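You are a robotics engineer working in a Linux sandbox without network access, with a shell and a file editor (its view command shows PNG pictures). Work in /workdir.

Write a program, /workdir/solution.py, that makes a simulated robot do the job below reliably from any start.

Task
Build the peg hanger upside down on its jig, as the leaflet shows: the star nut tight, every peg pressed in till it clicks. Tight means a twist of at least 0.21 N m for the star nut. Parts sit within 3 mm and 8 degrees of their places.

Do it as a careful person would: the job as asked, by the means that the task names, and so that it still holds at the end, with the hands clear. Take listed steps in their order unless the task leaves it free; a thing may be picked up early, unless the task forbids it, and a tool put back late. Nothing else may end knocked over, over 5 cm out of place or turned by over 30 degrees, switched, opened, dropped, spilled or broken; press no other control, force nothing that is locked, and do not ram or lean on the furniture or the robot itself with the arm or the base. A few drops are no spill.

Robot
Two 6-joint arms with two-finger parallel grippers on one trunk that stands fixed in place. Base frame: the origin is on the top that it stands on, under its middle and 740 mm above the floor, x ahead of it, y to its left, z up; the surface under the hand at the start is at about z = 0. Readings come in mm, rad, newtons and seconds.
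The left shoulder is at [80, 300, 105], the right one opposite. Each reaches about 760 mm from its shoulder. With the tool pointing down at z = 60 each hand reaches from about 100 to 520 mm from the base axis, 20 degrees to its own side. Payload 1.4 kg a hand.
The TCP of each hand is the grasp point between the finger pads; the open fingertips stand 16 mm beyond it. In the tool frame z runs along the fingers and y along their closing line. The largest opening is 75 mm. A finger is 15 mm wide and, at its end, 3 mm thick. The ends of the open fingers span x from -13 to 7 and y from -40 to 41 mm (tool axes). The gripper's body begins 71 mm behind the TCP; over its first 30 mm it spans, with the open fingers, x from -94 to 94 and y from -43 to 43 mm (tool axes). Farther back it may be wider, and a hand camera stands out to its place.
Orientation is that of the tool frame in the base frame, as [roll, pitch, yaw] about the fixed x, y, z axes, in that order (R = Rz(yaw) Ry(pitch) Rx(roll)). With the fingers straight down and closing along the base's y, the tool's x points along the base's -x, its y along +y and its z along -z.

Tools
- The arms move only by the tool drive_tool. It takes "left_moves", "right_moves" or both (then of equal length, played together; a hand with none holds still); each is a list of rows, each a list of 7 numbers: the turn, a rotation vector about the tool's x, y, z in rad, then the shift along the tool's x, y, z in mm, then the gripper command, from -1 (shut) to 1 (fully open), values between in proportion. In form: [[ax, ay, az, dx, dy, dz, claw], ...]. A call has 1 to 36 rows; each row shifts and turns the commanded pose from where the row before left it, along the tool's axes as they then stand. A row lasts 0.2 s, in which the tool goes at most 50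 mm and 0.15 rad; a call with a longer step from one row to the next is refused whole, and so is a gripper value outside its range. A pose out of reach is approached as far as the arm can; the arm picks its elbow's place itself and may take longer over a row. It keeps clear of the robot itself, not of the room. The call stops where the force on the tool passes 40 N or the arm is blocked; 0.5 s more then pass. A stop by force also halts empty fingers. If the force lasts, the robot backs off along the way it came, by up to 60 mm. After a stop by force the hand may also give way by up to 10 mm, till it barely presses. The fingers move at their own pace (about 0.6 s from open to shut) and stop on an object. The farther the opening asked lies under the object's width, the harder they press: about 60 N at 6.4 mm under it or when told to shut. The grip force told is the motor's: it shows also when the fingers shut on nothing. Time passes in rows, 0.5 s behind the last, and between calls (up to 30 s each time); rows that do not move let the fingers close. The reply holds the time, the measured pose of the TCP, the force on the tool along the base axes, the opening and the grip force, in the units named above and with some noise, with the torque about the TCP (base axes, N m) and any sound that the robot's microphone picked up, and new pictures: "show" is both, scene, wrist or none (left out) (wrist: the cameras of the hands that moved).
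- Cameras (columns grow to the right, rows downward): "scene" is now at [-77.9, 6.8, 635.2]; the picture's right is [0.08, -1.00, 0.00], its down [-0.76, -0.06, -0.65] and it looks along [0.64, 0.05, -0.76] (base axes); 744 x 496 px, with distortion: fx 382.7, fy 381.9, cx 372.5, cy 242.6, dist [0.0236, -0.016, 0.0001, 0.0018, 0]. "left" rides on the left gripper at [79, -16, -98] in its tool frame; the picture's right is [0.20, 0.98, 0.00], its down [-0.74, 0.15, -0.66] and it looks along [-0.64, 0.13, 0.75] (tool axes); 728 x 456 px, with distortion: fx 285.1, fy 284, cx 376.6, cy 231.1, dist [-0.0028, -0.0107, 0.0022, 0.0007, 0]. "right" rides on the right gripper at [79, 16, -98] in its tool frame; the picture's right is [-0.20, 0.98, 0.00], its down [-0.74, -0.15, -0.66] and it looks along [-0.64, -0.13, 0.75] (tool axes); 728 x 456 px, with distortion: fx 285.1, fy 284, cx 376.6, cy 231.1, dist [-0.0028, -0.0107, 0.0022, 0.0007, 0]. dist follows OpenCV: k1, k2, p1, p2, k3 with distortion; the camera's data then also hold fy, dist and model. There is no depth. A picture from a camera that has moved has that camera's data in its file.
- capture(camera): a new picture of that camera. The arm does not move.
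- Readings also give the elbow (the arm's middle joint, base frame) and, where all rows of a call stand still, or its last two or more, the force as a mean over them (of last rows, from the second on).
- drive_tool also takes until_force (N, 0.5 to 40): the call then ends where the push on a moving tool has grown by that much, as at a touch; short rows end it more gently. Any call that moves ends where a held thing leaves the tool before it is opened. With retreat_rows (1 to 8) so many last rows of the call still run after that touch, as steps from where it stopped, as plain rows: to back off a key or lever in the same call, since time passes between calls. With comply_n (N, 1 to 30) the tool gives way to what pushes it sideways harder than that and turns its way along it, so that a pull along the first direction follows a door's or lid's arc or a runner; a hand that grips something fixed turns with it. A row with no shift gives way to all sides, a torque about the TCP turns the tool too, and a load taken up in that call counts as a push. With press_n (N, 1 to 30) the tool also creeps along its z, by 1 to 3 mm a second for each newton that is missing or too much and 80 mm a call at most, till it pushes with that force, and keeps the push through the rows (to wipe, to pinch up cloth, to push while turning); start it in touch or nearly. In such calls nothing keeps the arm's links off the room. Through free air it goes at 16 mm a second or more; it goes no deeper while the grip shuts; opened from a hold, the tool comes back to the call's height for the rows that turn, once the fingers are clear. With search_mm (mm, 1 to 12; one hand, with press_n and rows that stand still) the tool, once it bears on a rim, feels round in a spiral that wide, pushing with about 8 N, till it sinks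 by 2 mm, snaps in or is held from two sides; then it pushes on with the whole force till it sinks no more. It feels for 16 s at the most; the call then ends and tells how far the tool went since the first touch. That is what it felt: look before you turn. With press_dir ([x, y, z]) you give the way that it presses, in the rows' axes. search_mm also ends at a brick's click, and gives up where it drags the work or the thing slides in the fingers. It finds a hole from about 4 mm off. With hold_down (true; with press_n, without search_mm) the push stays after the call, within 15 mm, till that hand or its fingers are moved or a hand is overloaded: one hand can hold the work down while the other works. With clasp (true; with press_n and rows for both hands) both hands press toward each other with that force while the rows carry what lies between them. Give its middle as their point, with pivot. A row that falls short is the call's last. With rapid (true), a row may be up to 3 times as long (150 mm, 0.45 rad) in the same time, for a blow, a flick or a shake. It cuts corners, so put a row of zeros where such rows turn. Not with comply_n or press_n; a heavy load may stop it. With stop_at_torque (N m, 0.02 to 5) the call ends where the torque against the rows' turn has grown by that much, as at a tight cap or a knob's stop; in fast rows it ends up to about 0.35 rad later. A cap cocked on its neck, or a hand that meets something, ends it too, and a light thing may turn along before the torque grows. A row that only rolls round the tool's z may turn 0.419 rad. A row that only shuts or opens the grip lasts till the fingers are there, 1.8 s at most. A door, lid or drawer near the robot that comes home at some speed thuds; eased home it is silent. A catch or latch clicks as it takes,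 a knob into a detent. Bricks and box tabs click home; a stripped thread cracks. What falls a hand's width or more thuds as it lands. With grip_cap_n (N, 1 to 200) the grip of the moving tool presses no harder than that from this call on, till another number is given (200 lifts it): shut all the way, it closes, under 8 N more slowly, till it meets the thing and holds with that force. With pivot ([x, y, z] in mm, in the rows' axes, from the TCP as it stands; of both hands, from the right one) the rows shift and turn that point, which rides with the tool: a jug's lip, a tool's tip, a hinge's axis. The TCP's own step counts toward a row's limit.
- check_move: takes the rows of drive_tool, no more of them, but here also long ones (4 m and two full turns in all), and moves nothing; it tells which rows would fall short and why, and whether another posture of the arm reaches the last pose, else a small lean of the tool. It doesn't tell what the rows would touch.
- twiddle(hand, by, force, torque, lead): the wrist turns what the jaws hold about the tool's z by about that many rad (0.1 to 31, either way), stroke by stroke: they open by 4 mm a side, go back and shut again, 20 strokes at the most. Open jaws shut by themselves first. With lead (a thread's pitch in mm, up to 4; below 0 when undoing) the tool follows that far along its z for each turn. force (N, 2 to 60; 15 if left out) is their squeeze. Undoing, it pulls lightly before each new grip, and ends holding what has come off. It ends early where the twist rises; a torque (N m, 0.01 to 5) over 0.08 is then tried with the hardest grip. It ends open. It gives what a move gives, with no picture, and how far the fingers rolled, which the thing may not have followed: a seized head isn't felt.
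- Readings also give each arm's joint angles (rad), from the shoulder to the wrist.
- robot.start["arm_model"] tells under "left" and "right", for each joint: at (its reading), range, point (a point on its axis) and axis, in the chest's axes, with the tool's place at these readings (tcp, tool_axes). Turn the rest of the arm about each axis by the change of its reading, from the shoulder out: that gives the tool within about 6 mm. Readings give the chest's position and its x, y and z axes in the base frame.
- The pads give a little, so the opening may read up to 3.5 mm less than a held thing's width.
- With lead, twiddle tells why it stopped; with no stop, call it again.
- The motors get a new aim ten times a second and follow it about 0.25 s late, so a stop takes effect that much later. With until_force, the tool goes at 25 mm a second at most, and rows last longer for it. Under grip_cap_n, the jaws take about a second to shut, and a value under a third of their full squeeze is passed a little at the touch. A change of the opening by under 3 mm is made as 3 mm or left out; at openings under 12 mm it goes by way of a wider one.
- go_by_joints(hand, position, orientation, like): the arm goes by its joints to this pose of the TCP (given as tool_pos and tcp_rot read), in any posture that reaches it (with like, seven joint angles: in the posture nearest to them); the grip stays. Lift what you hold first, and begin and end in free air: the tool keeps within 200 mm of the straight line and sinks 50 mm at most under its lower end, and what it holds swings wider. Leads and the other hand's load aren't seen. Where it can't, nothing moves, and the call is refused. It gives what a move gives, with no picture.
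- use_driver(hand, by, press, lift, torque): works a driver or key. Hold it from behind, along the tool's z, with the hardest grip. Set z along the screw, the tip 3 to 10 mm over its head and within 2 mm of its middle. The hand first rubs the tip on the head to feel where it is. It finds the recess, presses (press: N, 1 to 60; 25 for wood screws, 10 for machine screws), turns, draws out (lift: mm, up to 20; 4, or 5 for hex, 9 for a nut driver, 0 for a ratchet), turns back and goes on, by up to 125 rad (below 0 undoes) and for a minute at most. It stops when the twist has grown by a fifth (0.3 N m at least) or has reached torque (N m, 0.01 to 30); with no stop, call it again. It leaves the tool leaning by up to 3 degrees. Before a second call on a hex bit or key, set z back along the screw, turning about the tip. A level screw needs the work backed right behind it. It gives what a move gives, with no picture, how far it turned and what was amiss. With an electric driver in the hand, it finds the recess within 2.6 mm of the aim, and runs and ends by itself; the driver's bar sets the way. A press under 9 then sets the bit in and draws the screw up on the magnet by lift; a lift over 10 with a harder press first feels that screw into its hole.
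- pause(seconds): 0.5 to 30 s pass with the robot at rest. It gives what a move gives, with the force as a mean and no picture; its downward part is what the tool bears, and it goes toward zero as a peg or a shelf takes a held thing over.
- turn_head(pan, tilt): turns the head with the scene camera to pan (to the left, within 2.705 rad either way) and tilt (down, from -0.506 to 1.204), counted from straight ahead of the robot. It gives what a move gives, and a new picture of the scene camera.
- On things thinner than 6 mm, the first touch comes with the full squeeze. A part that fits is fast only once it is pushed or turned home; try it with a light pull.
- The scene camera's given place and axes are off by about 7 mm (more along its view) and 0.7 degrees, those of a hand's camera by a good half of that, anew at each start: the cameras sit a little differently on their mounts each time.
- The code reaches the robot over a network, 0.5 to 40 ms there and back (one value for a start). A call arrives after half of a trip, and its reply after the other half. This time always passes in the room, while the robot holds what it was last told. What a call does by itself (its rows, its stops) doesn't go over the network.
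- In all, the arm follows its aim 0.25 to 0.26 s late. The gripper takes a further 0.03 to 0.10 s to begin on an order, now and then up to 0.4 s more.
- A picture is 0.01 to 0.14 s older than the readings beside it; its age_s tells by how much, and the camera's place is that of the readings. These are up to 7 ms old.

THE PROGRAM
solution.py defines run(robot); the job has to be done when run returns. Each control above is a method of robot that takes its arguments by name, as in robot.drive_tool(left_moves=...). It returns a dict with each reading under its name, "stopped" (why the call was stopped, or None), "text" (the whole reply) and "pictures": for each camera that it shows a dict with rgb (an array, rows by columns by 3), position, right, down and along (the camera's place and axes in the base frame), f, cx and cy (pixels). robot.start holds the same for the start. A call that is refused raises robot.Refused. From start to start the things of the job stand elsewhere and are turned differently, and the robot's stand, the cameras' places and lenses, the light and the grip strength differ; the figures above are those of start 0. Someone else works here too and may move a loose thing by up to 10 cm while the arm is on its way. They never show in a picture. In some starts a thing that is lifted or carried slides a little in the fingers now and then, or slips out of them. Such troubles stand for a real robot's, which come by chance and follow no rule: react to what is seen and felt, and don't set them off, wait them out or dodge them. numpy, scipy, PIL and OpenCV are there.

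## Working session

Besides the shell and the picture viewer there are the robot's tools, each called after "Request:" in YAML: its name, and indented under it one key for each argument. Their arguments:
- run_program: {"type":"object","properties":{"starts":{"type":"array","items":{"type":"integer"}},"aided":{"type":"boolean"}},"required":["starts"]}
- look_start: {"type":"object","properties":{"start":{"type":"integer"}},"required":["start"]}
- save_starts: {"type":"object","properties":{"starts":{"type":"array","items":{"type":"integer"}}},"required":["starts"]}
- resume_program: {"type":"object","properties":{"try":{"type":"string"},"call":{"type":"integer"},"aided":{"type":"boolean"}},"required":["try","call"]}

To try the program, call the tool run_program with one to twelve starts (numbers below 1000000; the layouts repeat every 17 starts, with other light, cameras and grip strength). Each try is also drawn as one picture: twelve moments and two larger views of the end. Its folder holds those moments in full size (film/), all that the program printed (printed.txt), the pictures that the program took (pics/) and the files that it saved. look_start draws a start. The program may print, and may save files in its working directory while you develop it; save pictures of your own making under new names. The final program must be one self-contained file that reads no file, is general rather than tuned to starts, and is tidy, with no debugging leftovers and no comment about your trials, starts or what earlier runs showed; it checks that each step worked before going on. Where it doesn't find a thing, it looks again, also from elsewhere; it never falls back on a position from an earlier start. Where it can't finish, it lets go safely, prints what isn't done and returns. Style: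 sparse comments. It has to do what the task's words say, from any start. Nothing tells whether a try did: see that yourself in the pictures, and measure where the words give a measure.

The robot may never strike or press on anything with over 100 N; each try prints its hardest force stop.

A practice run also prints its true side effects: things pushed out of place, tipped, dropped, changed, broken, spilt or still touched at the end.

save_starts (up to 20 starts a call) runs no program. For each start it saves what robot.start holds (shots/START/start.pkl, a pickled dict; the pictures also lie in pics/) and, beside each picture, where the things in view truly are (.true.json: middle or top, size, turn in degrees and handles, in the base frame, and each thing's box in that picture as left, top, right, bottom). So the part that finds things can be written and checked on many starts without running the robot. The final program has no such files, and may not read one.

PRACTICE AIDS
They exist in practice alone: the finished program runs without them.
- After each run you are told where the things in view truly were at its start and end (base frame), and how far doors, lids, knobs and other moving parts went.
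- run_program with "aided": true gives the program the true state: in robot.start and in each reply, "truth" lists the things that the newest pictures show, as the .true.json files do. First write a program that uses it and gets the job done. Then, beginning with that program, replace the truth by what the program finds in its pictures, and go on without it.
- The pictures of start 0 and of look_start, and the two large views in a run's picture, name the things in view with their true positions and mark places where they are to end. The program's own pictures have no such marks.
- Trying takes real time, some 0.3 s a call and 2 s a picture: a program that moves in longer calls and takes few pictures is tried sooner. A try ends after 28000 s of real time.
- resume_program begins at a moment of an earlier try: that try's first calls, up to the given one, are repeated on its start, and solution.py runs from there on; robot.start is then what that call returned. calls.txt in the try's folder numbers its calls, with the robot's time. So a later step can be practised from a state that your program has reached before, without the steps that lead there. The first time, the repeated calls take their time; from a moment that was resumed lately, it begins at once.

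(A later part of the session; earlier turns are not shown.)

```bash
        last, tried = part.T, []
        for view, near, within in self.search_views(part):
            if part.kind in PEG_HEIGHT and not part.fell:
                if self.follow_stand(view):
                    return
                continue
            for found in self.spot(view, part.kind, 2, near, within, self.rests(part)):
                if all(norm(found.middle - place) > 25 for place in tried):
                    tried.append(found.middle)
                    part.T, part.state, part.checked = found.T, 'loose', False
                    if self.inspect(part):
                        return
                    break
        part.T, part.fell = last, True
        raise Trouble(f'the {name_of(part.kind)} is not to be found')

    def see_again(self, arm, part):
        body = self.look(arm)[1].get(part)
        if part.state == 'loose' and not (body and body.found(25)):
            part.state = 'lost'
            raise Trouble(f'the {name_of(part.kind)} is not where it was')

    def reach_round(self, arm, part, grasp, place=None):
        """Brings the open fingers round a part, or round the place (a function) where it ought to be."""
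        def over(height):
            goal = (place() if place else part.T) @ grasp.T
            return arm.lifted(inverse(arm.hand, goal), goal[2, 3] + height)
        self.take_turn(arm)
        arm.open(grasp.opening)
        clear = clear_above(part.kind)
        if part.state == 'loose':
            self.go(arm, over(85))
            self.see_again(arm, part)
            arm.follow([over(85), over(clear)], 20)
        else:
            self.go(arm, over(clear))
        self.see_again(arm, part)
        self.busy = arm
        arm.follow([over(clear), over((clear + 13) / 2), over(13)], 10)
        for height in (8, 4, 0):
            arm.track(shifted((place() if place else part.T) @ grasp.T, UP * height))
        arm.settle((place() if place else part.T) @ grasp.T, .9)

    def withdraw(self, arm, rise):
        self.busy = None
        arm.follow([arm.lifted(arm.q, arm.T[2, 3] + z) for z in (10, 25, rise + 15)], 10)

    def pick(self, arm, part, grasp):
        self.reach_round(arm, part, grasp)
        start, hold = arm.T, inv(arm.T) @ part.T
        arm.shut()
        if abs(arm.gap - grasp.width + 1.5) > 4:
            part.checked = False
            raise Trouble(f'missed the {name_of(part.kind)}')
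        arm.held, arm.hold, part.state = part, hold, 'held'
        if part.kind in PEG_HEIGHT and not part.fell:
            part.home = inv(self.all('stand')[0].T) @ part.T
            arm.slide(shifted(start, UP * (STEM + 4)), 5)
        arm.follow([arm.lifted(arm.q, start[2, 3] + 45)], 15)
        self.busy = None
        self.see_hold(arm, [1.5, 1.5, 1.5, .03, .05, .03])

    def see_hold(self, arm, slack=None):
        """Looks with a hand that holds a part, and looks harder if the part has slid in the fingers."""
        view, bodies = self.look(arm, slack)
        if bodies[arm.held].support > .62:
            return
        trials = []
        for x, z, turn in itertools.product((0, -5, 5), (0, -5, 5), (0, -.15, .15, -.35, .35)):
            body = self.held_body(arm, pose((x, 0, z), ry(turn)) @ arm.hold, [4, .7, 4, .03, .15, .03])
            fit(view, [body], (10, 5, 3), steady=True)
            trials.append(body)
        best = max(trials, key=lambda body: body.support * body.seen ** .3)
        if best.found() and best.support > bodies[arm.held].support + .05:
            arm.hold = arm.mount @ best.T
        elif bodies[arm.held].support < .35:
            raise Trouble(f'cannot make out the {name_of(arm.held.kind)} in the hand')

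    def tool_for(self, arm, T, height=0.):
        return shifted(T, UP * height) @ inv(arm.hold)

    def height(self, arm, T):
        return (arm.T @ arm.hold - T)[2, 3]

    def bring_over(self, arm, place, entry):
        """Brings the held part just over the pose that the function place tells, from entry mm above it."""
        near = inverse(arm.hand, self.tool_for(arm, place(), entry + 9))
        self.go(arm, arm.lifted(near, forward(arm.hand, near)[2, 3] + 25))
        self.see_hold(arm)
        self.busy = arm
        arm.slide(self.tool_for(arm, place(), entry + 12), 8)
        for height in (9, 6.5, 4):
            arm.track(self.tool_for(arm, place(), entry + height))
        self.see_hold(arm)

    def hover(self, arm, T, tolerance=.6):
        """Holds the part just over the mouth of its seat."""
        goal = self.tool_for(arm, T, ENTRY[arm.held.kind] + 2.5)
        if self.height(arm, T) < ENTRY[arm.held.kind] + 1:
            arm.track(shifted(arm.T, UP * (goal - arm.T)[2, 3]), 0)
        arm.track(goal)
        arm.settle(goal, tolerance, tip_of(arm), 4)

    def dab(self, arm, T):
        """Sets the part lightly on the mouth of its seat; returns the seat as the part then tells it."""
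        for depth, gain in ((.5, .5), (3, .2), (5.5, 0)):
            arm.track(self.tool_for(arm, T, ENTRY[arm.held.kind] - depth), gain, upward=0)
        return shifted(T, (arm.T @ arm.hold - T)[:3, 3] * [.6, .6, 0])

    def feel_in(self, arm, T):
        """Dabs the held part on its seat and around it till it sinks in, then lowers it; returns the height left."""
        entry = ENTRY[arm.held.kind]
        for step in at_level(np.vstack([(0, 0), ring(1.3, 6), ring(2.5, 10)]), 0):
            self.hover(arm, shifted(T, step))
            found = self.dab(arm, shifted(T, step))
            if self.height(arm, T) < entry - 2.8:
                for height in [*np.arange(entry - 8, 0, -5), -1, -2.5]:
                    arm.track(self.tool_for(arm, found, height), .2, upward=0)
                    if self.height(arm, T) > max(height, 0) + 3.5:
                        break
                break
        return self.height(arm, T)

    def let_go(self, arm, state):
        part, arm.held = arm.held, None
        part.T, part.state, part.fell = arm.T @ arm.hold, state, False
        arm.open(arm.gap + 14)
        self.withdraw(arm, clear_above(part.kind))

    def resting_places(self, part):
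        """Free poses in which a part could be set down: in holes of the stand, and on the table."""
        stand, obstacles = self.all('stand')[0].T, Obstacles(self.standing(part))
        holes = [stand @ peg.home for peg in self.all(part.kind) if peg.home is not None]
        holes = [T for T in holes if all(norm((t.T - T)[:3, 3]) > 12 for t in self.standing(part) if t.kind in PEG_HEIGHT)]
        spots = [BASE[hand] + rz(SIDE[hand] * angle * DEG) @ (r, 0, 0)
                 for hand in HANDS for angle in range(-75, 46, 20) for r in (200, 280, 360)]
        spots = [spot for spot in spots if self.on_table(spot) and obstacles.gaps(np.r_[spot + UP * 60, 0][None]).min() > 59]
        spots = sorted(spots, key=lambda spot: norm(spot - part.middle))[:8]
        yaws, middle = np.arange(8) * np.pi / 4, part.shape.middle
        lying = [upright(*spot, yaw) @ shifted(rest, apply(rest, middle) * [-1, -1, 0])
                 for spot in spots for yaw in yaws for rest in rests_of(part.kind)]
        return ([T @ upright(0, 0, 0, yaw) for T in holes for yaw in yaws]
                + [T for T in lying if obstacles.gaps(moved_balls(T, part.shape.balls))[:-1].min() > 12])

    def put_down(self, arm, T):
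        part = arm.held
        standing = part.kind in PEG_HEIGHT and tilt_of(T) < .5
        ground = self.all('stand' if standing else 'jig')[0]
        within = inv(ground.T) @ T
        self.bring_over(arm, lambda: ground.T @ within, STEM * standing)
        if not standing:
            for height in (1.5, -1.5):
                arm.track(self.tool_for(arm, ground.T @ within, height), .3, upward=0)
        elif self.feel_in(arm, ground.T @ within) > 4:
            raise Trouble(f'the {name_of(part.kind)} does not go into the stand')
        self.let_go(arm, 'loose')
        part.T, part.fell, part.checked = ground.T @ within, tilt_of(T) > .5, False

    def ways(self, keys, part, T):
        return Options(keys, part.kind, [[T]], pick_rise(part.kind), self.standing(part)).costs()

    def best_rest(self, part, keys, onward):
        """Where to set a part down by one of the keys (a dict of ways), so that one of the onward ones can take it."""
        best = HOPELESS, None, None
        for T in self.resting_places(part):
            cost, key, _ = cheapest({key: (way[0] + keys[key][0], T) for key, way in self.ways(keys, part, T).items()})
            if cost < best[0]:
                otherwise = 100 + 100 * tilt_of(T) + 200 * (tilt_of(T) > tilt_of(part.T) - .5)
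                best = min(best, (cost + min(cheapest(self.ways(onward, part, T))[0], otherwise), key, T), key=lambda way: way[0])
        return best

    def make_way(self, part, onward):
        """Moves a part to where one of the onward (arm, grasp) pairs can take it."""
        keys = list(itertools.product(self.arms, GRASPS[part.kind] + odd_grasps_of(part.kind)))
        cost, key, T = self.best_rest(part, self.ways(keys, part, part.T), onward)
        if cost > 100 and tilt_of(part.T) < .2 and self.drag(part, onward):
            return
        if key is None:
            raise Trouble(f'no hand can get at the {name_of(part.kind)}')
        self.pick(key[0], part, key[1])
        self.put_down(key[0], T)

    def drag(self, part, onward):
        """Draws a part over the table with the tips of the shut fingers, if that is of use."""
        obstacles, balls = Obstacles(self.standing(part)), moved_balls(part.T, part.shape.balls)
        gaps = np.minimum(obstacles.gaps(balls), 10) - 1
        shifts = [d for d in at_level(np.vstack([ring(r, 12) for r in (45, 80, 120)]), 0) if self.on_table(part.middle + d)
                  and all(np.all(obstacles.gaps(balls + np.r_[k * d, 0]) > gaps) for k in (.2, .4, .6, .8, 1))]
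        merits = [cheapest(self.ways(onward, part, shifted(part.T, d)))[0] + norm(d) / 40 for d in shifts]
        touches = self.ways(list(itertools.product(self.arms, touches_of(part.kind))), part, part.T)
        for merit, d in sorted(zip(merits, shifts), key=lambda entry: entry[0]):
            there = self.ways(touches, part, shifted(part.T, d))
            _, key, _ = cheapest({key: (way[0] + touches[key][0], None) for key, way in there.items()})
            if key and merit < HOPELESS:
                arm, touch = key
                self.reach_round(arm, part, touch)
                start = shifted(part.T @ touch.T, -2 * UP)
                path = [inverse(arm.hand, shifted(start, d * k)) for k in np.linspace(0, 1, 8)]
                arm.follow([q + 6 * press_lead(arm.hand, q) for q in path], 6)
                part.T, part.checked = shifted(part.T, d), False
                arm.follow(path[-1:], 8)
                self.withdraw(arm, 30)
                return True
        return False
EOF
cat > src/h_main.py <<'EOF'


# ---------------------------------------------------------------- the nut

class Spanner:
    """A hand that turns the nut, stroke by stroke."""
    TIGHT = .6

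    def __init__(self, job):
        self.job, self.nut, self.hub_yaws = job, job.all('nut')[0], []
        obstacles, ways = Obstacles(job.standing(self.nut)), []
        for self.arm, self.lean in itertools.product(job.arms, np.arange(10, 41, 5) * DEG):
            radial = np.arctan2(*(job.hub[:3, 3] - BASE[self.arm.hand])[1::-1])
            headings = radial + np.arange(-120, 121, 10) * DEG
            costs = np.array([self.cost(heading, obstacles) for heading in headings])
            for span in (6, 12, 18):
                for k in range(span + 1, len(costs) - 2):
                    cost = costs[k - span - 1:k + 3].max() + 60 / span + 8 * self.lean
                    ways.append((cost, self.arm, self.lean, headings[k], headings[k - span]))
        cost, self.arm, self.lean, self.first, self.last = min(ways, key=lambda way: way[0])
        if cost > HOPELESS:
            raise Trouble('no hand can turn the star nut')
        self.heading = self.start()

    @property
    def height(self):
        return self.nut.T[2, 3] - NUT_SEAT

    def grasp(self, heading):
        return Grasp((0, 0, 12), heading, self.lean, 33)

    def place(self):
        return pose(self.job.hub[:3, 3] * [1, 1, 0] + UP * self.nut.T[2, 3])

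    def tool(self, heading, rise=0.):
        return shifted(self.place() @ self.grasp(heading).T, UP * rise)

    def cost(self, heading, obstacles):
        way = approach(self.arm, self.tool(heading), self.grasp(heading), 'nut', 6, obstacles)
        return way[0] + crowding(way[1].min()) if way else HOPELESS

    def start(self):
        """The heading at which the pads lie flat on two of the nut's lobes each."""
        return self.first + wrap(yaw_of(self.nut.T) + 30 * DEG - self.first + 10 * DEG, 60 * DEG) - 10 * DEG

    def get_on(self):
        self.heading = self.start()
        self.job.reach_round(self.arm, self.nut, self.grasp(self.heading), self.place)

    def get_off(self):
        self.job.withdraw(self.arm, clear_above('nut'))
        self.job.look(self.arm)

    def swing(self, heading, rise=0.):
        count = int(abs(heading - self.heading) / .124) + 1
        between = np.linspace(self.heading, heading, count + 1)[1:]
        self.heading = heading
        return self.arm.follow([inverse(self.arm.hand, self.tool(h, rise)) for h in between], 16)

    def twist(self, reply):
        return reply[self.arm.hand + '_moment'][2]

    def stroke(self, push):
        """One stroke, cut short where the twist shows that the nut is tight; tells whether it is."""
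        near = self.height < 2
        self.swing(self.start())
        self.arm.settle(self.tool(self.heading), .8 if near else 1.6)
        self.arm.shut()
        if not 27 < self.arm.gap < 38:
            raise Trouble('missed the star nut')
        twist, end = 0., self.heading - 60 * DEG * np.floor((self.heading - self.last) / (60 * DEG) + .15)
        while self.heading > end + 1e-3:
            turn = -min((60 if not near else 20 if twist < .25 else 6) * DEG, self.heading - end)
            self.nut.T = self.nut.T @ upright(0, 0, PITCH * turn / (2 * np.pi), turn)
            twist = self.twist(self.swing(self.heading + turn, -push))
            if twist > self.TIGHT and np.mean([self.twist(self.job.link.call('pause', seconds=.5)) for _ in range(2)]) > self.TIGHT - .05:
                return True
        return False

    def ease(self):
        """Takes the twist off the wrist."""
        self.arm.play([self.arm.aim + (self.arm.reading - self.arm.aim) * k for k in (.5, 1)])
        self.heading += apart(self.tool(self.heading), self.arm.T)[5]

    def screw(self, height):
        """Screws the nut down to a height, or till it is tight: then it stays gripped."""
        push = .8
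        for number in range(45):
            if self.height < height:
                return False
            before = self.height
            if self.stroke(push):
                self.ease()
                return True
            if self.height < 2:
                self.ease()
            self.arm.open(50)
            if number % 4 == 0 or self.height < 2.5:
                self.job.look(self.arm)
                self.hub_yaws.append(yaw_of(inv(self.job.jig) @ self.job.hub))
                push = 3. if self.height > max(before + .5, 5) else .8
        raise Trouble('the star nut does not get tight')

    def square(self):
        """Turns the whole hanger by its tight nut till it lies square on the jig."""
        for _ in range(4):
            self.job.look(self.arm)
            off = self.job.askew()
            if abs(off) < .4 * DEG:
                break
            before = self.arm.T
            for _ in range(2):
                self.arm.track(self.place() @ upright(0, 0, 0, -off) @ inv(self.place()) @ before, .5)
            self.job.turn_hanger(apart(before, self.arm.T)[5])
        self.ease()


# ---------------------------------------------------------------- the job

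class Job(Handler):
    def __init__(self, robot):
        super().__init__(robot)
        self.calibrated, self.tight, self.seat, self.tries = [], False, None, 0

    def seats(self, kind):
        """The free seats for a kind of part, each as the list of poses in which the part may sit there."""
        if kind == 'bar':
            seats = [[self.hub @ T @ upright(PIN_AT, 0, PLATE_Z)] for T in QUARTERS]
        elif kind in SOCKET_AT:
            seats = [[bar.T @ upright(SOCKET_AT[kind], 0, SOCKET_TOP, yaw) for yaw in (0, np.pi)] for bar in self.all('bar')]
        elif kind == 'green':
            seats = [[pose(apply(self.all('nut')[0].T, UP * NUT_TOP), self.hub[:3, :3]) @ T for T in QUARTERS]]
        else:
            z = PLATE_Z + BAR_TOP + DISC_TOP * (kind == 'nut')
            seats = [[self.hub @ upright(0, 0, z, yaw * DEG) for yaw in range(0, 360, 20)]]
        return [seat for seat in seats if all(norm((t.T - seat[0])[:2, 3]) > 12 for t in self.all(kind, 'placed'))]

    def seat_near(self, kind, T):
        """The seat's pose that is most like T."""
        return min(itertools.chain(*self.seats(kind)), key=lambda S: norm(offset(S, T) * [1, 1, 1, 20, 20, 20]))

    def seat_ways(self, keys, part):
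        seats = self.seats(part.kind)
        options = Options(keys, part.kind, seats, ENTRY[part.kind] + 9, self.standing(part))
        return [options.costs(j) for j in range(len(seats))]

    def onward_keys(self, part):
        return list(dict.fromkeys(itertools.chain(*self.seat_ways(list(itertools.product(self.arms, GRASPS[part.kind])), part))))

    def fetch(self, kind):
        """Takes up the next part of a kind, or does what has to come before that."""
        for part in self.all(kind, 'lost'):
            return self.seek(part)
        parts, seats = self.all(kind, 'loose'), self.seats(kind)
        for part in parts:
            if not part.checked and not self.inspect(part):
                part.fell = kind in PEG_HEIGHT and not part.fell and any(t.checked for t in parts) or part.fell
                raise Trouble(f'the {name_of(kind)} is not where it seemed to be')
        _, (part, j, arm, grasp) = plan_step(self.arms, parts, seats, self.standing(*parts))
        if arm is None:
            return self.make_way(part, self.onward_keys(part))
        self.seat, self.tries = seats[j][0][:3, 3], 0
        self.pick(arm, part, grasp)

    def set_aside(self, arm):
        """Puts the held part down where it can be taken afresh."""
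        _, _, T = self.best_rest(arm.held, {held_key(arm): (0, None)}, self.onward_keys(arm.held))
        if T is None:
            raise Trouble(f'no place to put the {name_of(arm.held.kind)} down')
        self.put_down(arm, T)

    def mount(self, arm):
        """Puts the held part in its seat."""
        part, self.tries = arm.held, self.tries + 1
        ways = [cheapest(ways) for ways in self.seat_ways([held_key(arm)], part) if ways]
        if not ways or self.tries > 3:
            return self.set_aside(arm)
        chosen = min(ways, key=lambda way: norm(way[2][:3, 3] - self.seat))[2]

        def place():
            return self.seat_near(part.kind, chosen)
        self.bring_over(arm, place, ENTRY[part.kind])
        if part.kind in PEG_HEIGHT:
            self.press_in(arm, self.find_mouth(arm, place))
        elif self.feel_in(arm, place()) > (ENTRY['nut'] - 3.5 if part.kind == 'nut' else 3):
            raise Trouble(f'the {name_of(part.kind)} does not go down on its seat')
        seat = place()
        self.let_go(arm, 'placed')
        self.confirm(arm, part, seat)

    def confirm(self, arm, part, seat):
        """Sees that a part that has been let go is in its seat."""
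        for swing in (0, .6, -.6):
            if swing:
                arm = self.view_of(part.middle, 170, swing)
            body = self.look(arm)[1].get(part)
            if body and body.found(25) and norm((part.T - seat)[:2, 3]) < 6 and tilt_of(part.T) < 7 * DEG:
                break
        else:
            part.state, part.fell = 'lost', True
            raise Trouble(f'the {name_of(part.kind)} did not stay in its seat')
        if part.kind in PEG_HEIGHT:
            base = min(self.all('nut' if part.kind == 'green' else 'bar'), key=lambda t: norm(t.middle - part.middle))
            part.base = base, inv(base.T) @ part.T

    # -------- the pegs

    def touch_rim(self, arm, place):
        """Sets the peg's stem on the rim beside its socket, which tells how far from the camera the peg is."""
        sight = (place() - arm.T @ arm.mount)[:3, 3]
        beside = shifted(place(), unit(np.cross(sight, UP)) * (STEM_RADIUS[arm.held.kind] + 1.8))
        arm.track(self.tool_for(arm, beside, STEM + 2.5))
        self.dab(arm, beside)
        self.look(arm)
        tip = apply(arm.T, tip_of(arm))
        sight = unit(tip - (arm.T @ arm.mount)[:3, 3])
        arm.hold = inv(arm.T) @ shifted(arm.T @ arm.hold, sight * np.clip((place()[2, 3] - tip[2]) / sight[2], -4, 4))

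    def find_mouth(self, arm, place):
        """Dabs the peg on its socket and around it till the stem lies lower than on the rim."""
        self.touch_rim(arm, place)
        on_rim = arm.reading
        for step in at_level(np.vstack([(0, 0), (0, 0), ring(1.2, 5)]), 0):
            self.hover(arm, shifted(place(), step), 1.5)
            self.look(arm, [.03] * 3 + [.001] * 3)
            arm.settle(self.tool_for(arm, shifted(place(), step), STEM + 2.5), .45, tip_of(arm), 4)
            found = self.dab(arm, shifted(place(), step))
            if (apply(arm.pose_at(on_rim), tip_of(arm)) - apply(arm.T, tip_of(arm)))[2] > .6:
                return found
        raise Trouble(f'the {name_of(arm.held.kind)} does not find its socket')

    def press(self, arm, T, most):
        """Presses the held peg straight down, ever harder, till it clicks; tells whether it did."""
        def resting():
            return arm.as_read(inverse(arm.hand, self.tool_for(arm, T, max(self.height(arm, T), 0))))
        clicked = False
        for force in range(5, most + 1, 3):
            reply = arm.play(arm.rows_to([resting() + force * press_lead(arm.hand, arm.q)], 20))
            clicked = bool(re.search('heard:.*(snap|click)', reply['text']))
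            if clicked or fell_short(reply):
                break
        for _ in range(2):
            arm.play(arm.rows_to([resting()], 8))
        return clicked

    def press_in(self, arm, T):
        for most in (29, 38, 44):
            if self.press(arm, T, most):
                return
            if self.height(arm, T) > STEM - 3.5:
                break
        raise Trouble(f'the {name_of(arm.held.kind)} does not click in')

    # -------- the nut and the bars under it

    def turn_hanger(self, angle):
        turn = self.hub @ upright(0, 0, 0, angle) @ inv(self.hub)
        for thing in self.things:
            if thing.state == 'placed':
                thing.T = turn @ thing.T

    def crooked(self, bar):
        """How far a bar is turned from where it should lie before tightening, which drags it a little."""
        return wrap(yaw_of(bar.T) - yaw_of(self.hub), np.pi / 2) - .4 * DEG

    def askew(self):
        """How far the bars, taken together, are turned from the jig's rails."""
        return np.mean([wrap(np.arctan2(*apply(inv(self.jig) @ bar.T, (120, 0, 0))[1::-1]), np.pi / 2) for bar in self.all('bar')])

    def straighten(self, bar):
        """Lines a bar up with the hub, between fingers that are closed to its width."""
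        def place():
            return bar.T @ upright(0, 0, 0, -self.crooked(bar))
        grasps = [Grasp((x, 0, lowest_grip(lean) + 1), heading, lean, 23, abs(lean - .1) * 3)
                  for x in (85, 100) for heading in (0, np.pi) for lean in np.arange(-20, 51, 10) * DEG]
        _, key, _ = cheapest(self.ways(list(itertools.product(self.arms, grasps)), bar, place()))
        if key is None:
            return
        arm, grasp = key
        self.reach_round(arm, bar, grasp, place)
        arm.open(16)
        arm.play([arm.aim])
        for _ in range(4):
            bar.T = place()
            self.look(arm)
            if abs(self.crooked(bar)) < .45 * DEG:
                break
            goal = place() @ inv(bar.T) @ arm.T
            arm.track(goal, 0)
            arm.settle(goal, .35, tries=2)
        arm.open(grasp.opening)
        self.withdraw(arm, clear_above('bar'))

    def tighten(self):
        spanner, hub = Spanner(self), self.all('hub')[0]
        spanner.get_on()
        tight = spanner.screw(1.2)
        if not tight:
            spanner.get_off()
            if spanner.hub_yaws:
                hub.T = upright(*hub.T[:2, 3], 0, yaw_of(self.jig) + np.median(spanner.hub_yaws[-7:]))
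            hub.state = 'fixed'
            try:
                for bar in self.all('bar'):
                    if abs(self.crooked(bar)) > .7 * DEG:
                        self.straighten(bar)
            finally:
                hub.state = 'placed'
            spanner.get_on()
            tight = spanner.screw(-3)
        if tight:
            spanner.square()
        spanner.arm.open(50)
        spanner.get_off()
        self.tight = tight and spanner.height < 2.5
        if not self.tight:
            raise Trouble('the star nut is not tight down on the disc')

    # -------- the whole

    def get_ready(self):
        if not self.things:
            self.find_jig()
        if self.table is None:
            for arm in self.arms:
                self.park(arm)
            self.survey()
        for arm in self.arms[::-1]:
            if arm not in self.calibrated:
                self.calibrate(arm)
                self.calibrated.append(arm)
        self.all('hub')[0].state = 'placed'

    def left_to_do(self):
        steps = []
        for kind, count in COUNT.items():
            steps += [kind] * (count - len(self.all(kind, 'placed'))) + ['tighten'] * (kind == 'nut' and not self.tight)
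        return steps

    def advance(self):
        step, holder = self.left_to_do()[0], next((arm for arm in self.arms if arm.held), None)
        if len(self.calibrated) < len(self.arms):
            self.get_ready()
        elif holder:
            self.mount(holder)
        elif step == 'tighten':
            self.tighten()
        else:
            self.fetch(step)

    def back_off(self):
        """Takes a hand that is among things up into free air."""
        arm = self.busy
        if arm:
            if not arm.held:
                arm.open(min(arm.gap + 14, 50) if arm.claw < -.5 else arm.gap)
            self.withdraw(arm, 45)

    def build(self):
        left, attempts = None, 0
        while self.left_to_do():
            attempts = attempts + 1 if self.left_to_do() == left else 0
            left = self.left_to_do()
            if attempts > 16:
                break
            try:
                self.back_off()
                self.advance()
            except Trouble as trouble:
                print('Trying again:', trouble)

    def finish(self):
        steps = [self.back_off] + [functools.partial(self.set_aside, arm) for arm in self.arms if arm.held]
        for step in steps + [self.back_off] + [functools.partial(self.park, arm) for arm in self.arms]:
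            try:
                step()
            except Trouble as trouble:
                print('While clearing up:', trouble)
        left = ['tightening the star nut' if step == 'tighten' else name_of(step) for step in self.left_to_do()]
        print('Not done: ' + ', '.join(left) if left else 'The peg hanger is built.')


def run(robot):
    job = Job(robot)
    job.build()
    job.finish()
EOF
python - <<'EOF'
exec(open('/tmp/ed.py').read())
import os; os.chdir('/workdir')
cut('src/f_eyes.py','''        if arm.held:
            R = np.kron''','''        for thing, body in bodies.items():
            if thing.state == 'loose' and not''','''        if arm.held:
            bodies[arm.held] = self.held_body(arm, arm.hold, hold_slack or [1, .5, 1, .015, .03, .015])
''')
sub('src/f_eyes.py',('''    def look(self, arm, hold_slack=None):''','''    def held_body(self, arm, hold, slack):
        """The held part as a body; the slack is given in the tool's axes."""
        R = np.kron(np.eye(2), hold[:3, :3].T)
        body = Body(arm.held.shape, inv(arm.mount) @ hold, R @ np.diag(slack) ** 2 @ R.T, held=True)
        x, _, z = apply(hold, body.shape.points).T
        body.weight = body.weight * np.where((z < 0) & (x < 12), .25, 1)  # in the fingers' shadow
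        return body

    def look(self, arm, hold_slack=None):'''),
("self.things, self.table = [], None","self.things, self.table, self.busy = [], None, None"))
sub('src/e_plan.py',("        self.base = None\n","        self.base = self.home = None\n"))
sub('src/d_arm.py',("f'the {part.kind} slipped","f'the {name_of(part.kind)} slipped"))
EOF
```

```text
(no output)
```

```bash
cd /workdir && ls -la . src dev && wc -l src/*.py dev/*.py && cat build.sh
```

```text
.:
total 124
drwxr-xr-x  8 agent agent  4096 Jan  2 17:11 .
drwxr-xr-x 22 root  root   4096 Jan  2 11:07 ..
-rwxr-xr-x  1 agent agent   222 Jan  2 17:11 build.sh
drwxr-xr-x  2 agent agent  4096 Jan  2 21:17 dev
drwxr-xr-x  2 agent agent  4096 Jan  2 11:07 pics
drwxr-xr-x 22 agent agent  4096 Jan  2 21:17 runs
drwxr-xr-x 19 agent agent  4096 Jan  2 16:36 shots
-rw-r--r--  1 agent agent 87961 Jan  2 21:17 solution.py
drwxr-xr-x  2 agent agent  4096 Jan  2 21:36 src
drwxr-xr-x  3 agent agent  4096 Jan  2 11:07 start0

dev:
total 120
drwxr-xr-x 2 agent agent 4096 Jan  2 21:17 .
drwxr-xr-x 8 agent agent 4096 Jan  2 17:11 ..
-rw-r--r-- 1 agent agent 2028 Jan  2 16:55 D.json
-rw-r--r-- 1 agent agent 2171 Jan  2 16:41 base0.py
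-rw-r--r-- 1 agent agent 2682 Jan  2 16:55 bundle.py
-rw-r--r-- 1 agent agent  764 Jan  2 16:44 crop.py
-rw-r--r-- 1 agent agent  767 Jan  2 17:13 e1.py
-rw-r--r-- 1 agent agent 1381 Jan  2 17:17 e2.py
-rw-r--r-- 1 agent agent  595 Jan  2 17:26 e3.py
-rw-r--r-- 1 agent agent 1885 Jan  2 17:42 e4.py
-rw-r--r-- 1 agent agent 1163 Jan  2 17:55 e5.py
-rw-r--r-- 1 agent agent 1687 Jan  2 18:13 e6.py
-rw-r--r-- 1 agent agent  719 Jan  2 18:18 e7.py
-rw-r--r-- 1 agent agent 1084 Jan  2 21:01 e8.py
-rw-r--r-- 1 agent agent  804 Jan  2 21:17 e9.py
-rw-r--r-- 1 agent agent 3453 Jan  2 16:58 jigviews.pkl
-rw-r--r-- 1 agent agent 2346 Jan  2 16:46 kin.py
-rw-r--r-- 1 agent agent 1497 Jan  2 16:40 kin0.py
-rw-r--r-- 1 agent agent 2518 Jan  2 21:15 lay.py
-rw-r--r-- 1 agent agent 3653 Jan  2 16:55 models.py
-rw-r--r-- 1 agent agent  719 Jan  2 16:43 mont.py
-rw-r--r-- 1 agent agent  845 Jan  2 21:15 p1.py
-rw-r--r-- 1 agent agent 1099 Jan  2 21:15 p2.py
-rw-r--r-- 1 agent agent 1911 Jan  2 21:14 p3.py
-rw-r--r-- 1 agent agent 4117 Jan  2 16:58 tableviews.pkl
-rw-r--r-- 1 agent agent 6076 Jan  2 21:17 trace.py
-rw-r--r-- 1 agent agent  878 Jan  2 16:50 util.py
-rw-r--r-- 1 agent agent 2639 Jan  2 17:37 vu.py

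src:
total 128
drwxr-xr-x 2 agent agent  4096 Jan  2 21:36 .
drwxr-xr-x 8 agent agent  4096 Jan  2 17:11 ..
-rw-r--r-- 1 agent agent  4589 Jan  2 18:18 a_geom.py
-rw-r--r-- 1 agent agent 10291 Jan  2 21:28 b_shapes.py
-rw-r--r-- 1 agent agent 14802 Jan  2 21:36 c_vision.py
-rw-r--r-- 1 agent agent 13645 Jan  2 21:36 d_arm.py
-rw-r--r-- 1 agent agent 10318 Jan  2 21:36 e_plan.py
-rw-r--r-- 1 agent agent 17076 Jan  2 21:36 f_eyes.py
-rw-r--r-- 1 agent agent 13880 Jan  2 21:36 g_job.py
-rw-r--r-- 1 agent agent 16788 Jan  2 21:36 h_main.py
   172 src/a_geom.py
   226 src/b_shapes.py
   313 src/c_vision.py
   300 src/d_arm.py
   197 src/e_plan.py
   335 src/f_eyes.py
   279 src/g_job.py
   386 src/h_main.py
    45 dev/base0.py
    45 dev/bundle.py
    13 dev/crop.py
    16 dev/e1.py
    21 dev/e2.py
    15 dev/e3.py
    29 dev/e4.py
    18 dev/e5.py
    28 dev/e6.py
    13 dev/e7.py
    21 dev/e8.py
    18 dev/e9.py
    62 dev/kin.py
    34 dev/kin0.py
    34 dev/lay.py
    67 dev/models.py
    15 dev/mont.py
    13 dev/p1.py
    16 dev/p2.py
    25 dev/p3.py
    89 dev/trace.py
    18 dev/util.py
    43 dev/vu.py
  2906 total
#!/bin/bash
# build.sh [experiment.py]
cd /workdir
if [ -n "$1" ]; then cat src/*.py dev/trace.py "$1" > solution.py; else cat src/*.py > solution.py; fi
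python -c "compile(open('/workdir/solution.py').read(),'s','exec')"
```

```bash
cd /workdir && cat src/a_geom.py src/b_shapes.py
```

```text
"""Builds the peg hanger on its jig. Lengths are in mm, angles in rad, poses are 4 x 4 matrices."""
import copy
import functools
import itertools
import re

import cv2
import numpy as np
from scipy.optimize import linear_sum_assignment
from scipy.spatial import ConvexHull
from scipy.spatial.transform import Rotation

DEG = np.pi / 180
UP = np.array([0., 0, 1])
HANDS = ('left', 'right')


# ---------------------------------------------------------------- geometry

def rx(a):
    c, s = np.cos(a), np.sin(a)
    return np.array([[1, 0, 0], [0, c, -s], [0, s, c]])


def ry(a):
    c, s = np.cos(a), np.sin(a)
    return np.array([[c, 0, s], [0, 1, 0], [-s, 0, c]])


def rz(a):
    c, s = np.cos(a), np.sin(a)
    return np.array([[c, -s, 0], [s, c, 0], [0, 0, 1]])


def pose(p=(0, 0, 0), R=None):
    T = np.eye(4)
    T[:3, 3] = p
    if R is not None:
        T[:3, :3] = R
    return T


def inv(T):
    return pose(-T[:3, :3].T @ T[:3, 3], T[:3, :3].T)


def apply(T, X):
    return np.asarray(X, float) @ T[:3, :3].T + T[:3, 3]


def shifted(T, d):
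    return pose(T[:3, 3] + d, T[:3, :3])


def rotvec(R):
    return Rotation.from_matrix(R).as_rotvec()


def rotmat(v):
    return cv2.Rodrigues(np.asarray(v, float))[0]


def nudged(T, v):
    """T moved by v = (shift, turn), given in its own axes."""
    return T @ pose(v[:3], rotmat(v[3:]))


def offset(A, B):
    """The v for which nudged(A, v) is B."""
    D = inv(A) @ B
    return np.r_[D[:3, 3], rotvec(D[:3, :3])]


def apart(A, B):
    """The shift and the turn from A to B, in the room's axes."""
    return np.r_[B[:3, 3] - A[:3, 3], rotvec(B[:3, :3] @ A[:3, :3].T)]


def blend(A, B, s):
    return nudged(A, s * offset(A, B))


def wrap(a, period=2 * np.pi):
    return (a + period / 2) % period - period / 2


def yaw_of(T):
    return np.arctan2(T[1, 0] - T[0, 1], T[0, 0] + T[1, 1])


def tilt_of(T):
    return np.arccos(np.clip(T[2, 2], -1, 1))


def upright(x, y, z=0., yaw=0.):
    return pose((x, y, z), rz(yaw))


def unit(v):
    v = np.asarray(v, float)
    return v / np.maximum(np.linalg.norm(v, axis=-1, keepdims=True), 1e-12)


def norm(v):
    return np.linalg.norm(v, axis=-1)


# ---------------------------------------------------------------- arm kinematics

BASE = {'left': np.array([60., 300, 0]), 'right': np.array([60., -300, 0])}
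SIDE = {'left': 1., 'right': -1.}
FLIP = np.diag([-1., 1, -1])
Q_LOW = np.array([-2.55, -1.535, -1.08, -3.106, -1.535, -2.059])
Q_HIGH = np.array([2.55, 2.059, 1.483, -0.035, 1.535, 2.059])
STIFFNESS = np.array([80., 80, 80, 10, 10, 10])
UPPER, FORE, FORE_ANGLE = 264., np.hypot(245, 60), np.arctan2(245, 60)


def chain(hand, q):
    """A point and the axis of each joint, and the pose of the TCP."""
    R = rz(q[0])
    points, axes = [BASE[hand]], [UP]
    p = BASE[hand] + R @ [20, 0, 105]
    for i, link in ((1, [0, 0, UPPER]), (2, [245, 0, 60]), (3, [0, 0, -74])):
        points.append(p)
        axes.append(R[:, 1])
        R = R @ ry(q[i])
        p = p + R @ link
    points += [p, p]
    axes.append(R[:, 0])
    R = R @ rx(q[4])
    axes.append(R[:, 2])
    R = R @ rz(q[5])
    return np.array(points), np.array(axes), pose(p + R @ [-44, 0, -166.3], R @ FLIP)


def forward(hand, q):
    return chain(hand, q)[2]


def jacobian(hand, q, at=None):
    points, axes, T = chain(hand, q)
    return np.vstack([np.cross(axes, (T[:3, 3] if at is None else at) - points).T, axes.T])


def inverse(hand, T):
    """Joint angles for a pose of the TCP; beyond reach the elbow's angle comes out past its limit."""
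    w = apply(T, [-44, 0, -166.3]) - BASE[hand]
    q1 = np.arctan2(w[1], w[0])
    M = rz(-q1) @ T[:3, :3] @ FLIP
    pitch = np.arctan2(M[0, 2], M[2, 2])
    x = np.hypot(w[0], w[1]) - 20 + 74 * np.sin(pitch)
    z = w[2] - 105 + 74 * np.cos(pitch)
    c = (x * x + z * z - UPPER ** 2 - FORE ** 2) / (2 * UPPER * FORE)
    bend = np.arccos(np.clip(c, -1, 1)) - max(c - 1, 0)
    q2 = np.arctan2(x, z) - np.arctan2(FORE * np.sin(bend), UPPER + FORE * np.cos(bend))
    q3 = bend - FORE_ANGLE
    return np.array([q1, q2, q3, pitch - q2 - q3, np.arcsin(np.clip(-M[1, 2], -1, 1)), np.arctan2(M[1, 0], M[1, 1])])


def press_lead(hand, q):
    """How far the joints' commands have to lead for each newton with which the TCP presses down."""
    return -jacobian(hand, q)[2] / 1000 / STIFFNESS


def joint_room(q):
    return min(np.min(q - Q_LOW), np.min(Q_HIGH - q))


def pointing(heading, lean):
    """Tool axes with the fingers leaning from straight down toward the heading, closing level."""
    return rz(heading) @ ry(-lean) @ FLIP


# ---------------------------------------------------------------- shapes of the parts

def ring(r, count, centre=(0, 0)):
    a = np.arange(count) * 2 * np.pi / count
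    return np.c_[r * np.cos(a), r * np.sin(a)] + centre


def rounded(x0, x1, y0, y1, r, count=4):
    a = np.linspace(0, np.pi / 2, count + 1)
    corners = ((x1 - r, y1 - r), (x0 + r, y1 - r), (x0 + r, y0 + r), (x1 - r, y0 + r))
    return np.vstack([np.c_[np.cos(a + k * np.pi / 2), np.sin(a + k * np.pi / 2)] * r + c for k, c in enumerate(corners)])


def oblong(x0, x1, y0, y1):
    return np.array([[x1, y1], [x0, y1], [x0, y0], [x1, y0]], float)


def at_level(outline, z):
    return np.c_[outline, np.full(len(outline), z)]


class Shape:
    """Points along the edges of a part, and the convex solids that hide what lies behind them."""
    PLANES = 18

    def __init__(self, colour, spacing=1.5):
        self.colour, self.step = colour, spacing
        self.rows, self.hulls, self.blocks = [], [], []

    def edge(self, a, b, n1, n2, T, weight=1., inner=0):
        length = norm(b - a)
        count = max(1, round(length / self.step + 0.013))
        if weight > 0:
            smooth = np.dot(n1, n2) > 0.85
            rest = np.r_[T[:3, :3] @ (b - a) / length, T[:3, :3] @ n1, T[:3, :3] @ n2, smooth, length / count, weight, inner]
            s = (np.arange(count)[:, None] + 0.5) / count
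            self.rows.append(np.c_[apply(T, a + s * (b - a)), np.tile(rest, (count, 1))])

    def solid(self, corners, T=np.eye(4)):
        self.hulls.append(apply(T, corners))

    def loft(self, loops, T=np.eye(4), foot=1., top=1., weight=1.):
        """Edges of a closed skin over anticlockwise loops of points, from the lowest up."""
        loops = np.array(loops)
        ahead = np.roll(loops, -1, 1)
        sides = unit(np.cross(ahead[1:] - loops[:-1], loops[1:] - ahead[:-1]))
        faces = np.concatenate([np.broadcast_to(-UP, sides[:1].shape), sides, np.broadcast_to(UP, sides[:1].shape)])
        for k, i in itertools.product(range(len(loops)), range(loops.shape[1])):
            part = foot if k == 0 else top if k == len(loops) - 1 else 1
            self.edge(loops[k, i], ahead[k, i], faces[k, i], faces[k + 1, i], T, weight * part)
            if k:
                self.edge(loops[k - 1, i], loops[k, i], sides[k - 1, i - 1], sides[k - 1, i], T, weight)

    def prism(self, outline, z0, z1, T=np.eye(4), solid=None, **weights):
        self.loft([at_level(outline, z0), at_level(outline, z1)], T, **weights)
        solid = outline if solid is None else solid
        if len(solid):
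            self.solid(np.vstack([at_level(solid, z0), at_level(solid, z1)]), T)

    def lathe(self, profile, centre=(0, 0), T=np.eye(4), **weights):
        """A round body from (radius, z) pairs."""
        wide = max(r for r, _ in profile)
        count = 24 if wide < 14 else 96
        self.loft([at_level(ring(r * (1 + 3.3 / count ** 2), count, centre), z) for r, z in profile], T, **weights)
        (r0, z0), (r1, z1) = profile[0], profile[-1]
        z1 -= (wide - r1) / 2
        self.solid(np.vstack([at_level(ring(wide, 16, centre), z) for z in (z0 + (wide - r0) / 2, z1)]), T)

    def hole(self, r, z, centre=(0, 0), T=np.eye(4), weight=1.):
        rim = at_level(ring(r * 1.008, 20, centre), z)
        for a, b in zip(rim, np.roll(rim, -1, 0)):
            self.edge(a, b, UP, unit(np.r_[centre, z] - (a + b) / 2), T, weight, inner=1)

    def block(self, x0, x1, half, z0, z1, corner=0., T=np.eye(4)):
        """A box with rounded upright edges that the arms have to keep clear of."""
        self.blocks.append((T @ pose(((x0 + x1) / 2, 0, (z0 + z1) / 2)), ((x1 - x0) / 2, half, (z1 - z0) / 2, corner)))

    def post(self, r, z0, z1, x=0., T=np.eye(4)):
        self.block(x - r, x + r, r, z0, z1, r, T)

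    def done(self, balls=()):
        self.balls = np.array(balls, float).reshape(-1, 4)
        self.corners = np.vstack(self.hulls)
        self.middle = (self.corners.min(0) + self.corners.max(0)) / 2
        rows = np.vstack(self.rows)
        self.points, self.tangents, self.normal1, self.normal2 = (rows[:, k:k + 3] for k in (0, 3, 6, 9))
        self.smooth, self.spacing, self.weight, self.inner = rows[:, 12] > 0, rows[:, 13], rows[:, 14], rows[:, 15]
        self.rank = np.arange(len(rows)) * 0.618034 % 1
        planes = []
        for corners in self.hulls:
            eq = np.unique(ConvexHull(corners).equations.round(6), axis=0)
            planes.append(np.resize(eq, (self.PLANES, 4)) + [0, 0, 0, 0.2])
        centres = np.array([(c.min(0) + c.max(0)) / 2 for c in self.hulls])
        self.solids = np.array(planes), centres, np.array([norm(c - m).max() for c, m in zip(self.hulls, centres)])
        return self


JIG_Z, PLATE_Z, STUD_Z, PIN_AT, PIN_HEIGHT = 88.2, 93., 139.3, 27., 12.1
BAR_TOP, SOCKET_TOP, SOCKET_AT = 13.4, 17.6, {'yellow': 63.1, 'red': 123.2}
DISC_TOP, NUT_TOP, STEM = 17.8, 32.7, 10.
NUT_SEAT, PITCH = PLATE_Z + BAR_TOP + DISC_TOP + .9, 1.25
PEG_HEIGHT = {'yellow': 65.2, 'red': 48.8, 'green': 57.1}
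PEG_WIDTH = {'yellow': 13.1, 'red': 11., 'green': 12.}
STEM_RADIUS = {'yellow': 2.95, 'red': 2.2, 'green': 3.7}
STAND_TOP, STAND_PITCH = 15., 52.
QUARTERS = [upright(0, 0, 0, k * np.pi / 2) for k in range(4)]


def hub_shape():
    s = Shape('teal')
    s.lathe([(43.75, PLATE_Z - 4.6), (43.75, PLATE_Z)], foot=.3)
    s.lathe([(3.7, PLATE_Z), (3.7, STUD_Z - 1.2), (2.7, STUD_Z)], foot=.3)
    s.post(44, JIG_Z, PLATE_Z)
    s.post(4, PLATE_Z, STUD_Z)
    for T in QUARTERS:
        top = PLATE_Z + PIN_HEIGHT
        s.lathe([(2.8, PLATE_Z), (2.8, top - 1), (2, top)], (PIN_AT, 0), T, foot=.5)
        for y0, y1 in ((9.35, 12), (-12, -9.35)):
            s.prism(oblong(31.85, 41.05, y0, y1), PLATE_Z, PLATE_Z + 8.3, T, foot=.5)
        s.post(3, PLATE_Z, top, PIN_AT, T)
        s.block(32, 41, 12, PLATE_Z, PLATE_Z + 8.3, T=T)
    return s.done()


def jig_shape():
    s, askew = Shape('wood', 3), upright(0, 0, 0, np.pi / 4)
    outline = np.vstack([apply(askew @ T, [[130.4, -102.3, 0], [130.4, 102.3, 0]])[:, :2] for T in QUARTERS])
    s.prism(outline, JIG_Z - 14, JIG_Z, foot=.3, weight=.5)
    s.block(-131, 131, 131, 0, JIG_Z, 40, askew)
    for T in QUARTERS:
        s.prism(oblong(65.25, 159.9, -13.65, 13.65), JIG_Z, PLATE_Z - .15, T, foot=.3, weight=.5)
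        s.block(65, 160, 14, JIG_Z, PLATE_Z, T=T)
    return s.done()


def bar_shape():
    s = Shape('white')
    s.prism(rounded(-11.15, 135, -8, 8, 4.4, 3), 0, BAR_TOP, foot=.5)
    s.hole(3.5, BAR_TOP, weight=2)
    for colour, x in SOCKET_AT.items():
        s.lathe([(7.85, BAR_TOP), (7.85, SOCKET_TOP)], (x, 0), foot=.3)
        s.hole(STEM_RADIUS[colour] + .45, SOCKET_TOP, (x, 0), weight=2)
    s.block(-11, 135, 8, 0, SOCKET_TOP, 4)
    return s.done([(x, 0, 8, 10) for x in np.linspace(-3, 127, 12)])


def disc_shape():
    s = Shape('teal')
    s.lathe([(40, 0), (40, 4.6)], foot=.5)
    s.lathe([(13, 4.6), (13, DISC_TOP)], foot=.5)
    s.hole(4.45, DISC_TOP, weight=2)
    s.post(40, 0, 5)
    s.post(13, 5, DISC_TOP)
    return s.done([(x, y, 3, 6) for x, y in np.vstack([ring(35, 18), ring(22, 10)])] + [(0, 0, 9, 12)])


def nut_shape():
    s = Shape('white', 1.2)
    star = 16.78 + np.cos(np.arange(72) * np.pi / 6)[:, None]
    s.loft([at_level(ring(1, 72) * (star - cut), z) for cut, z in ((0, 0), (0, 19.1), (1, 20.1))], foot=.5)
    s.solid(np.vstack([at_level(ring(17.2, 6), z) for z in (0, 19.8)]))
    s.lathe([(8.95, 20.1), (8.95, NUT_TOP)], foot=.3)
    s.hole(4.15, NUT_TOP, weight=2)
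    s.post(18, 0, 20.3)
    s.post(9, 20.3, NUT_TOP)
    return s.done([(x, y, 9, 11) for x, y in ring(9, 6)] + [(0, 0, 25, 10)])


def peg_shape(colour):
    """The origin is under the flange; x stands square on the two flat faces."""
    s, height, half, r = Shape(colour, 1.2), PEG_HEIGHT[colour], PEG_WIDTH[colour] / 2, STEM_RADIUS[colour]
    side = [(y, 4.1 + k * (height - 4.1)) for y, k in ((8.85, 0), (7.55, .48), (6.3, .69), (2.4, 1))]
    other = [(-y, z) for y, z in side[::-1]]
    crotch = 4.1 + .49 * (height - 4.1)
    outline = side + [(0, height - 2.7)] + other + [(-5.4, 4.1), (-1.7, crotch), (1.7, crotch), (5.4, 4.1)]
    solid = side[:3] + [(2.4, height - 2.7), (-2.4, height - 2.7)] + other[1:]
    s.prism(np.array(outline), -half, half, pose(R=np.roll(np.eye(3), 1, 0)), np.array(solid))
    s.lathe([(7.3, 0), (7.3, 5)], foot=.5)
    s.lathe([(r - .7, -STEM), (r, .8 - STEM), (r, 0)], top=0, weight=2)
    s.block(-7, 7, 9, 0, .7 * height)
    s.block(-7, 7, 5, .7 * height, height)
    return s.done([(0, 0, z, 9) for z in np.linspace(7, height - 7, 5)] + [(0, 0, 3 - STEM, 3)])


def stand_shape():
    s = Shape('wood', 3)
    s.prism(rounded(-78, 78, -78, 78, 4.8, 3), 0, STAND_TOP, foot=.3, weight=.5)
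    s.block(-78, 78, 78, 0, STAND_TOP)
    return s.done()


SHEET = pose(R=ry(25 * DEG))


def leaflet_shape():
    """The origin is the middle of the sheet's foot; it leans back along x."""
    s = Shape('white', 4)
    s.prism(oblong(0, 3, -210, 210), 0, 297, SHEET, weight=.5)
    s.block(-5, 40, 215, 0, 302, T=SHEET)
    s.block(60, 200, 215, 0, 100)
    return s.done()


def finger_shape(side):
    s = Shape('dark', 2)
    levels = ((-38, -54.1, 4.85, 2.4, 18.3), (-12.9, -31.2, 5, 1.1, 7.7), (13.5, -7, 5.1, -.3, 2.9))
    loops = [at_level(oblong(x0, x1, *sorted((side * y0, side * y1))), z) for z, x0, x1, y0, y1 in levels]
    s.loft(loops, foot=0)
    root = [(x, side * y, z) for x in (-90, 6) for y in (3, 27) for z in (-60, -80)]
    for corners in (np.vstack(loops[1:]), np.vstack(loops[:2]), np.vstack([loops[0], root])):
        s.solid(corners)
    return s.done()


SHAPES = dict(hub=hub_shape(), jig=jig_shape(), bar=bar_shape(), disc=disc_shape(), nut=nut_shape(),
              stand=stand_shape(), leaflet=leaflet_shape(), **{c: peg_shape(c) for c in PEG_HEIGHT})
FINGERS = {side: finger_shape(side) for side in (1, -1)}


def rests_of(kind):
    """The ways in which a part can lie on a level surface."""
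    turns = dict(bar=[rx(k * np.pi / 2) for k in range(4)], disc=[rx(0), rx(np.pi)],
                 nut=[rx(0), rx(np.pi), ry(90 * DEG) @ rz(30 * DEG)]).get(kind, [ry(91 * DEG), rx(-92.6 * DEG)])
    return [pose(-UP * (SHAPES[kind].corners @ R[2]).min(), R) for R in turns]
```

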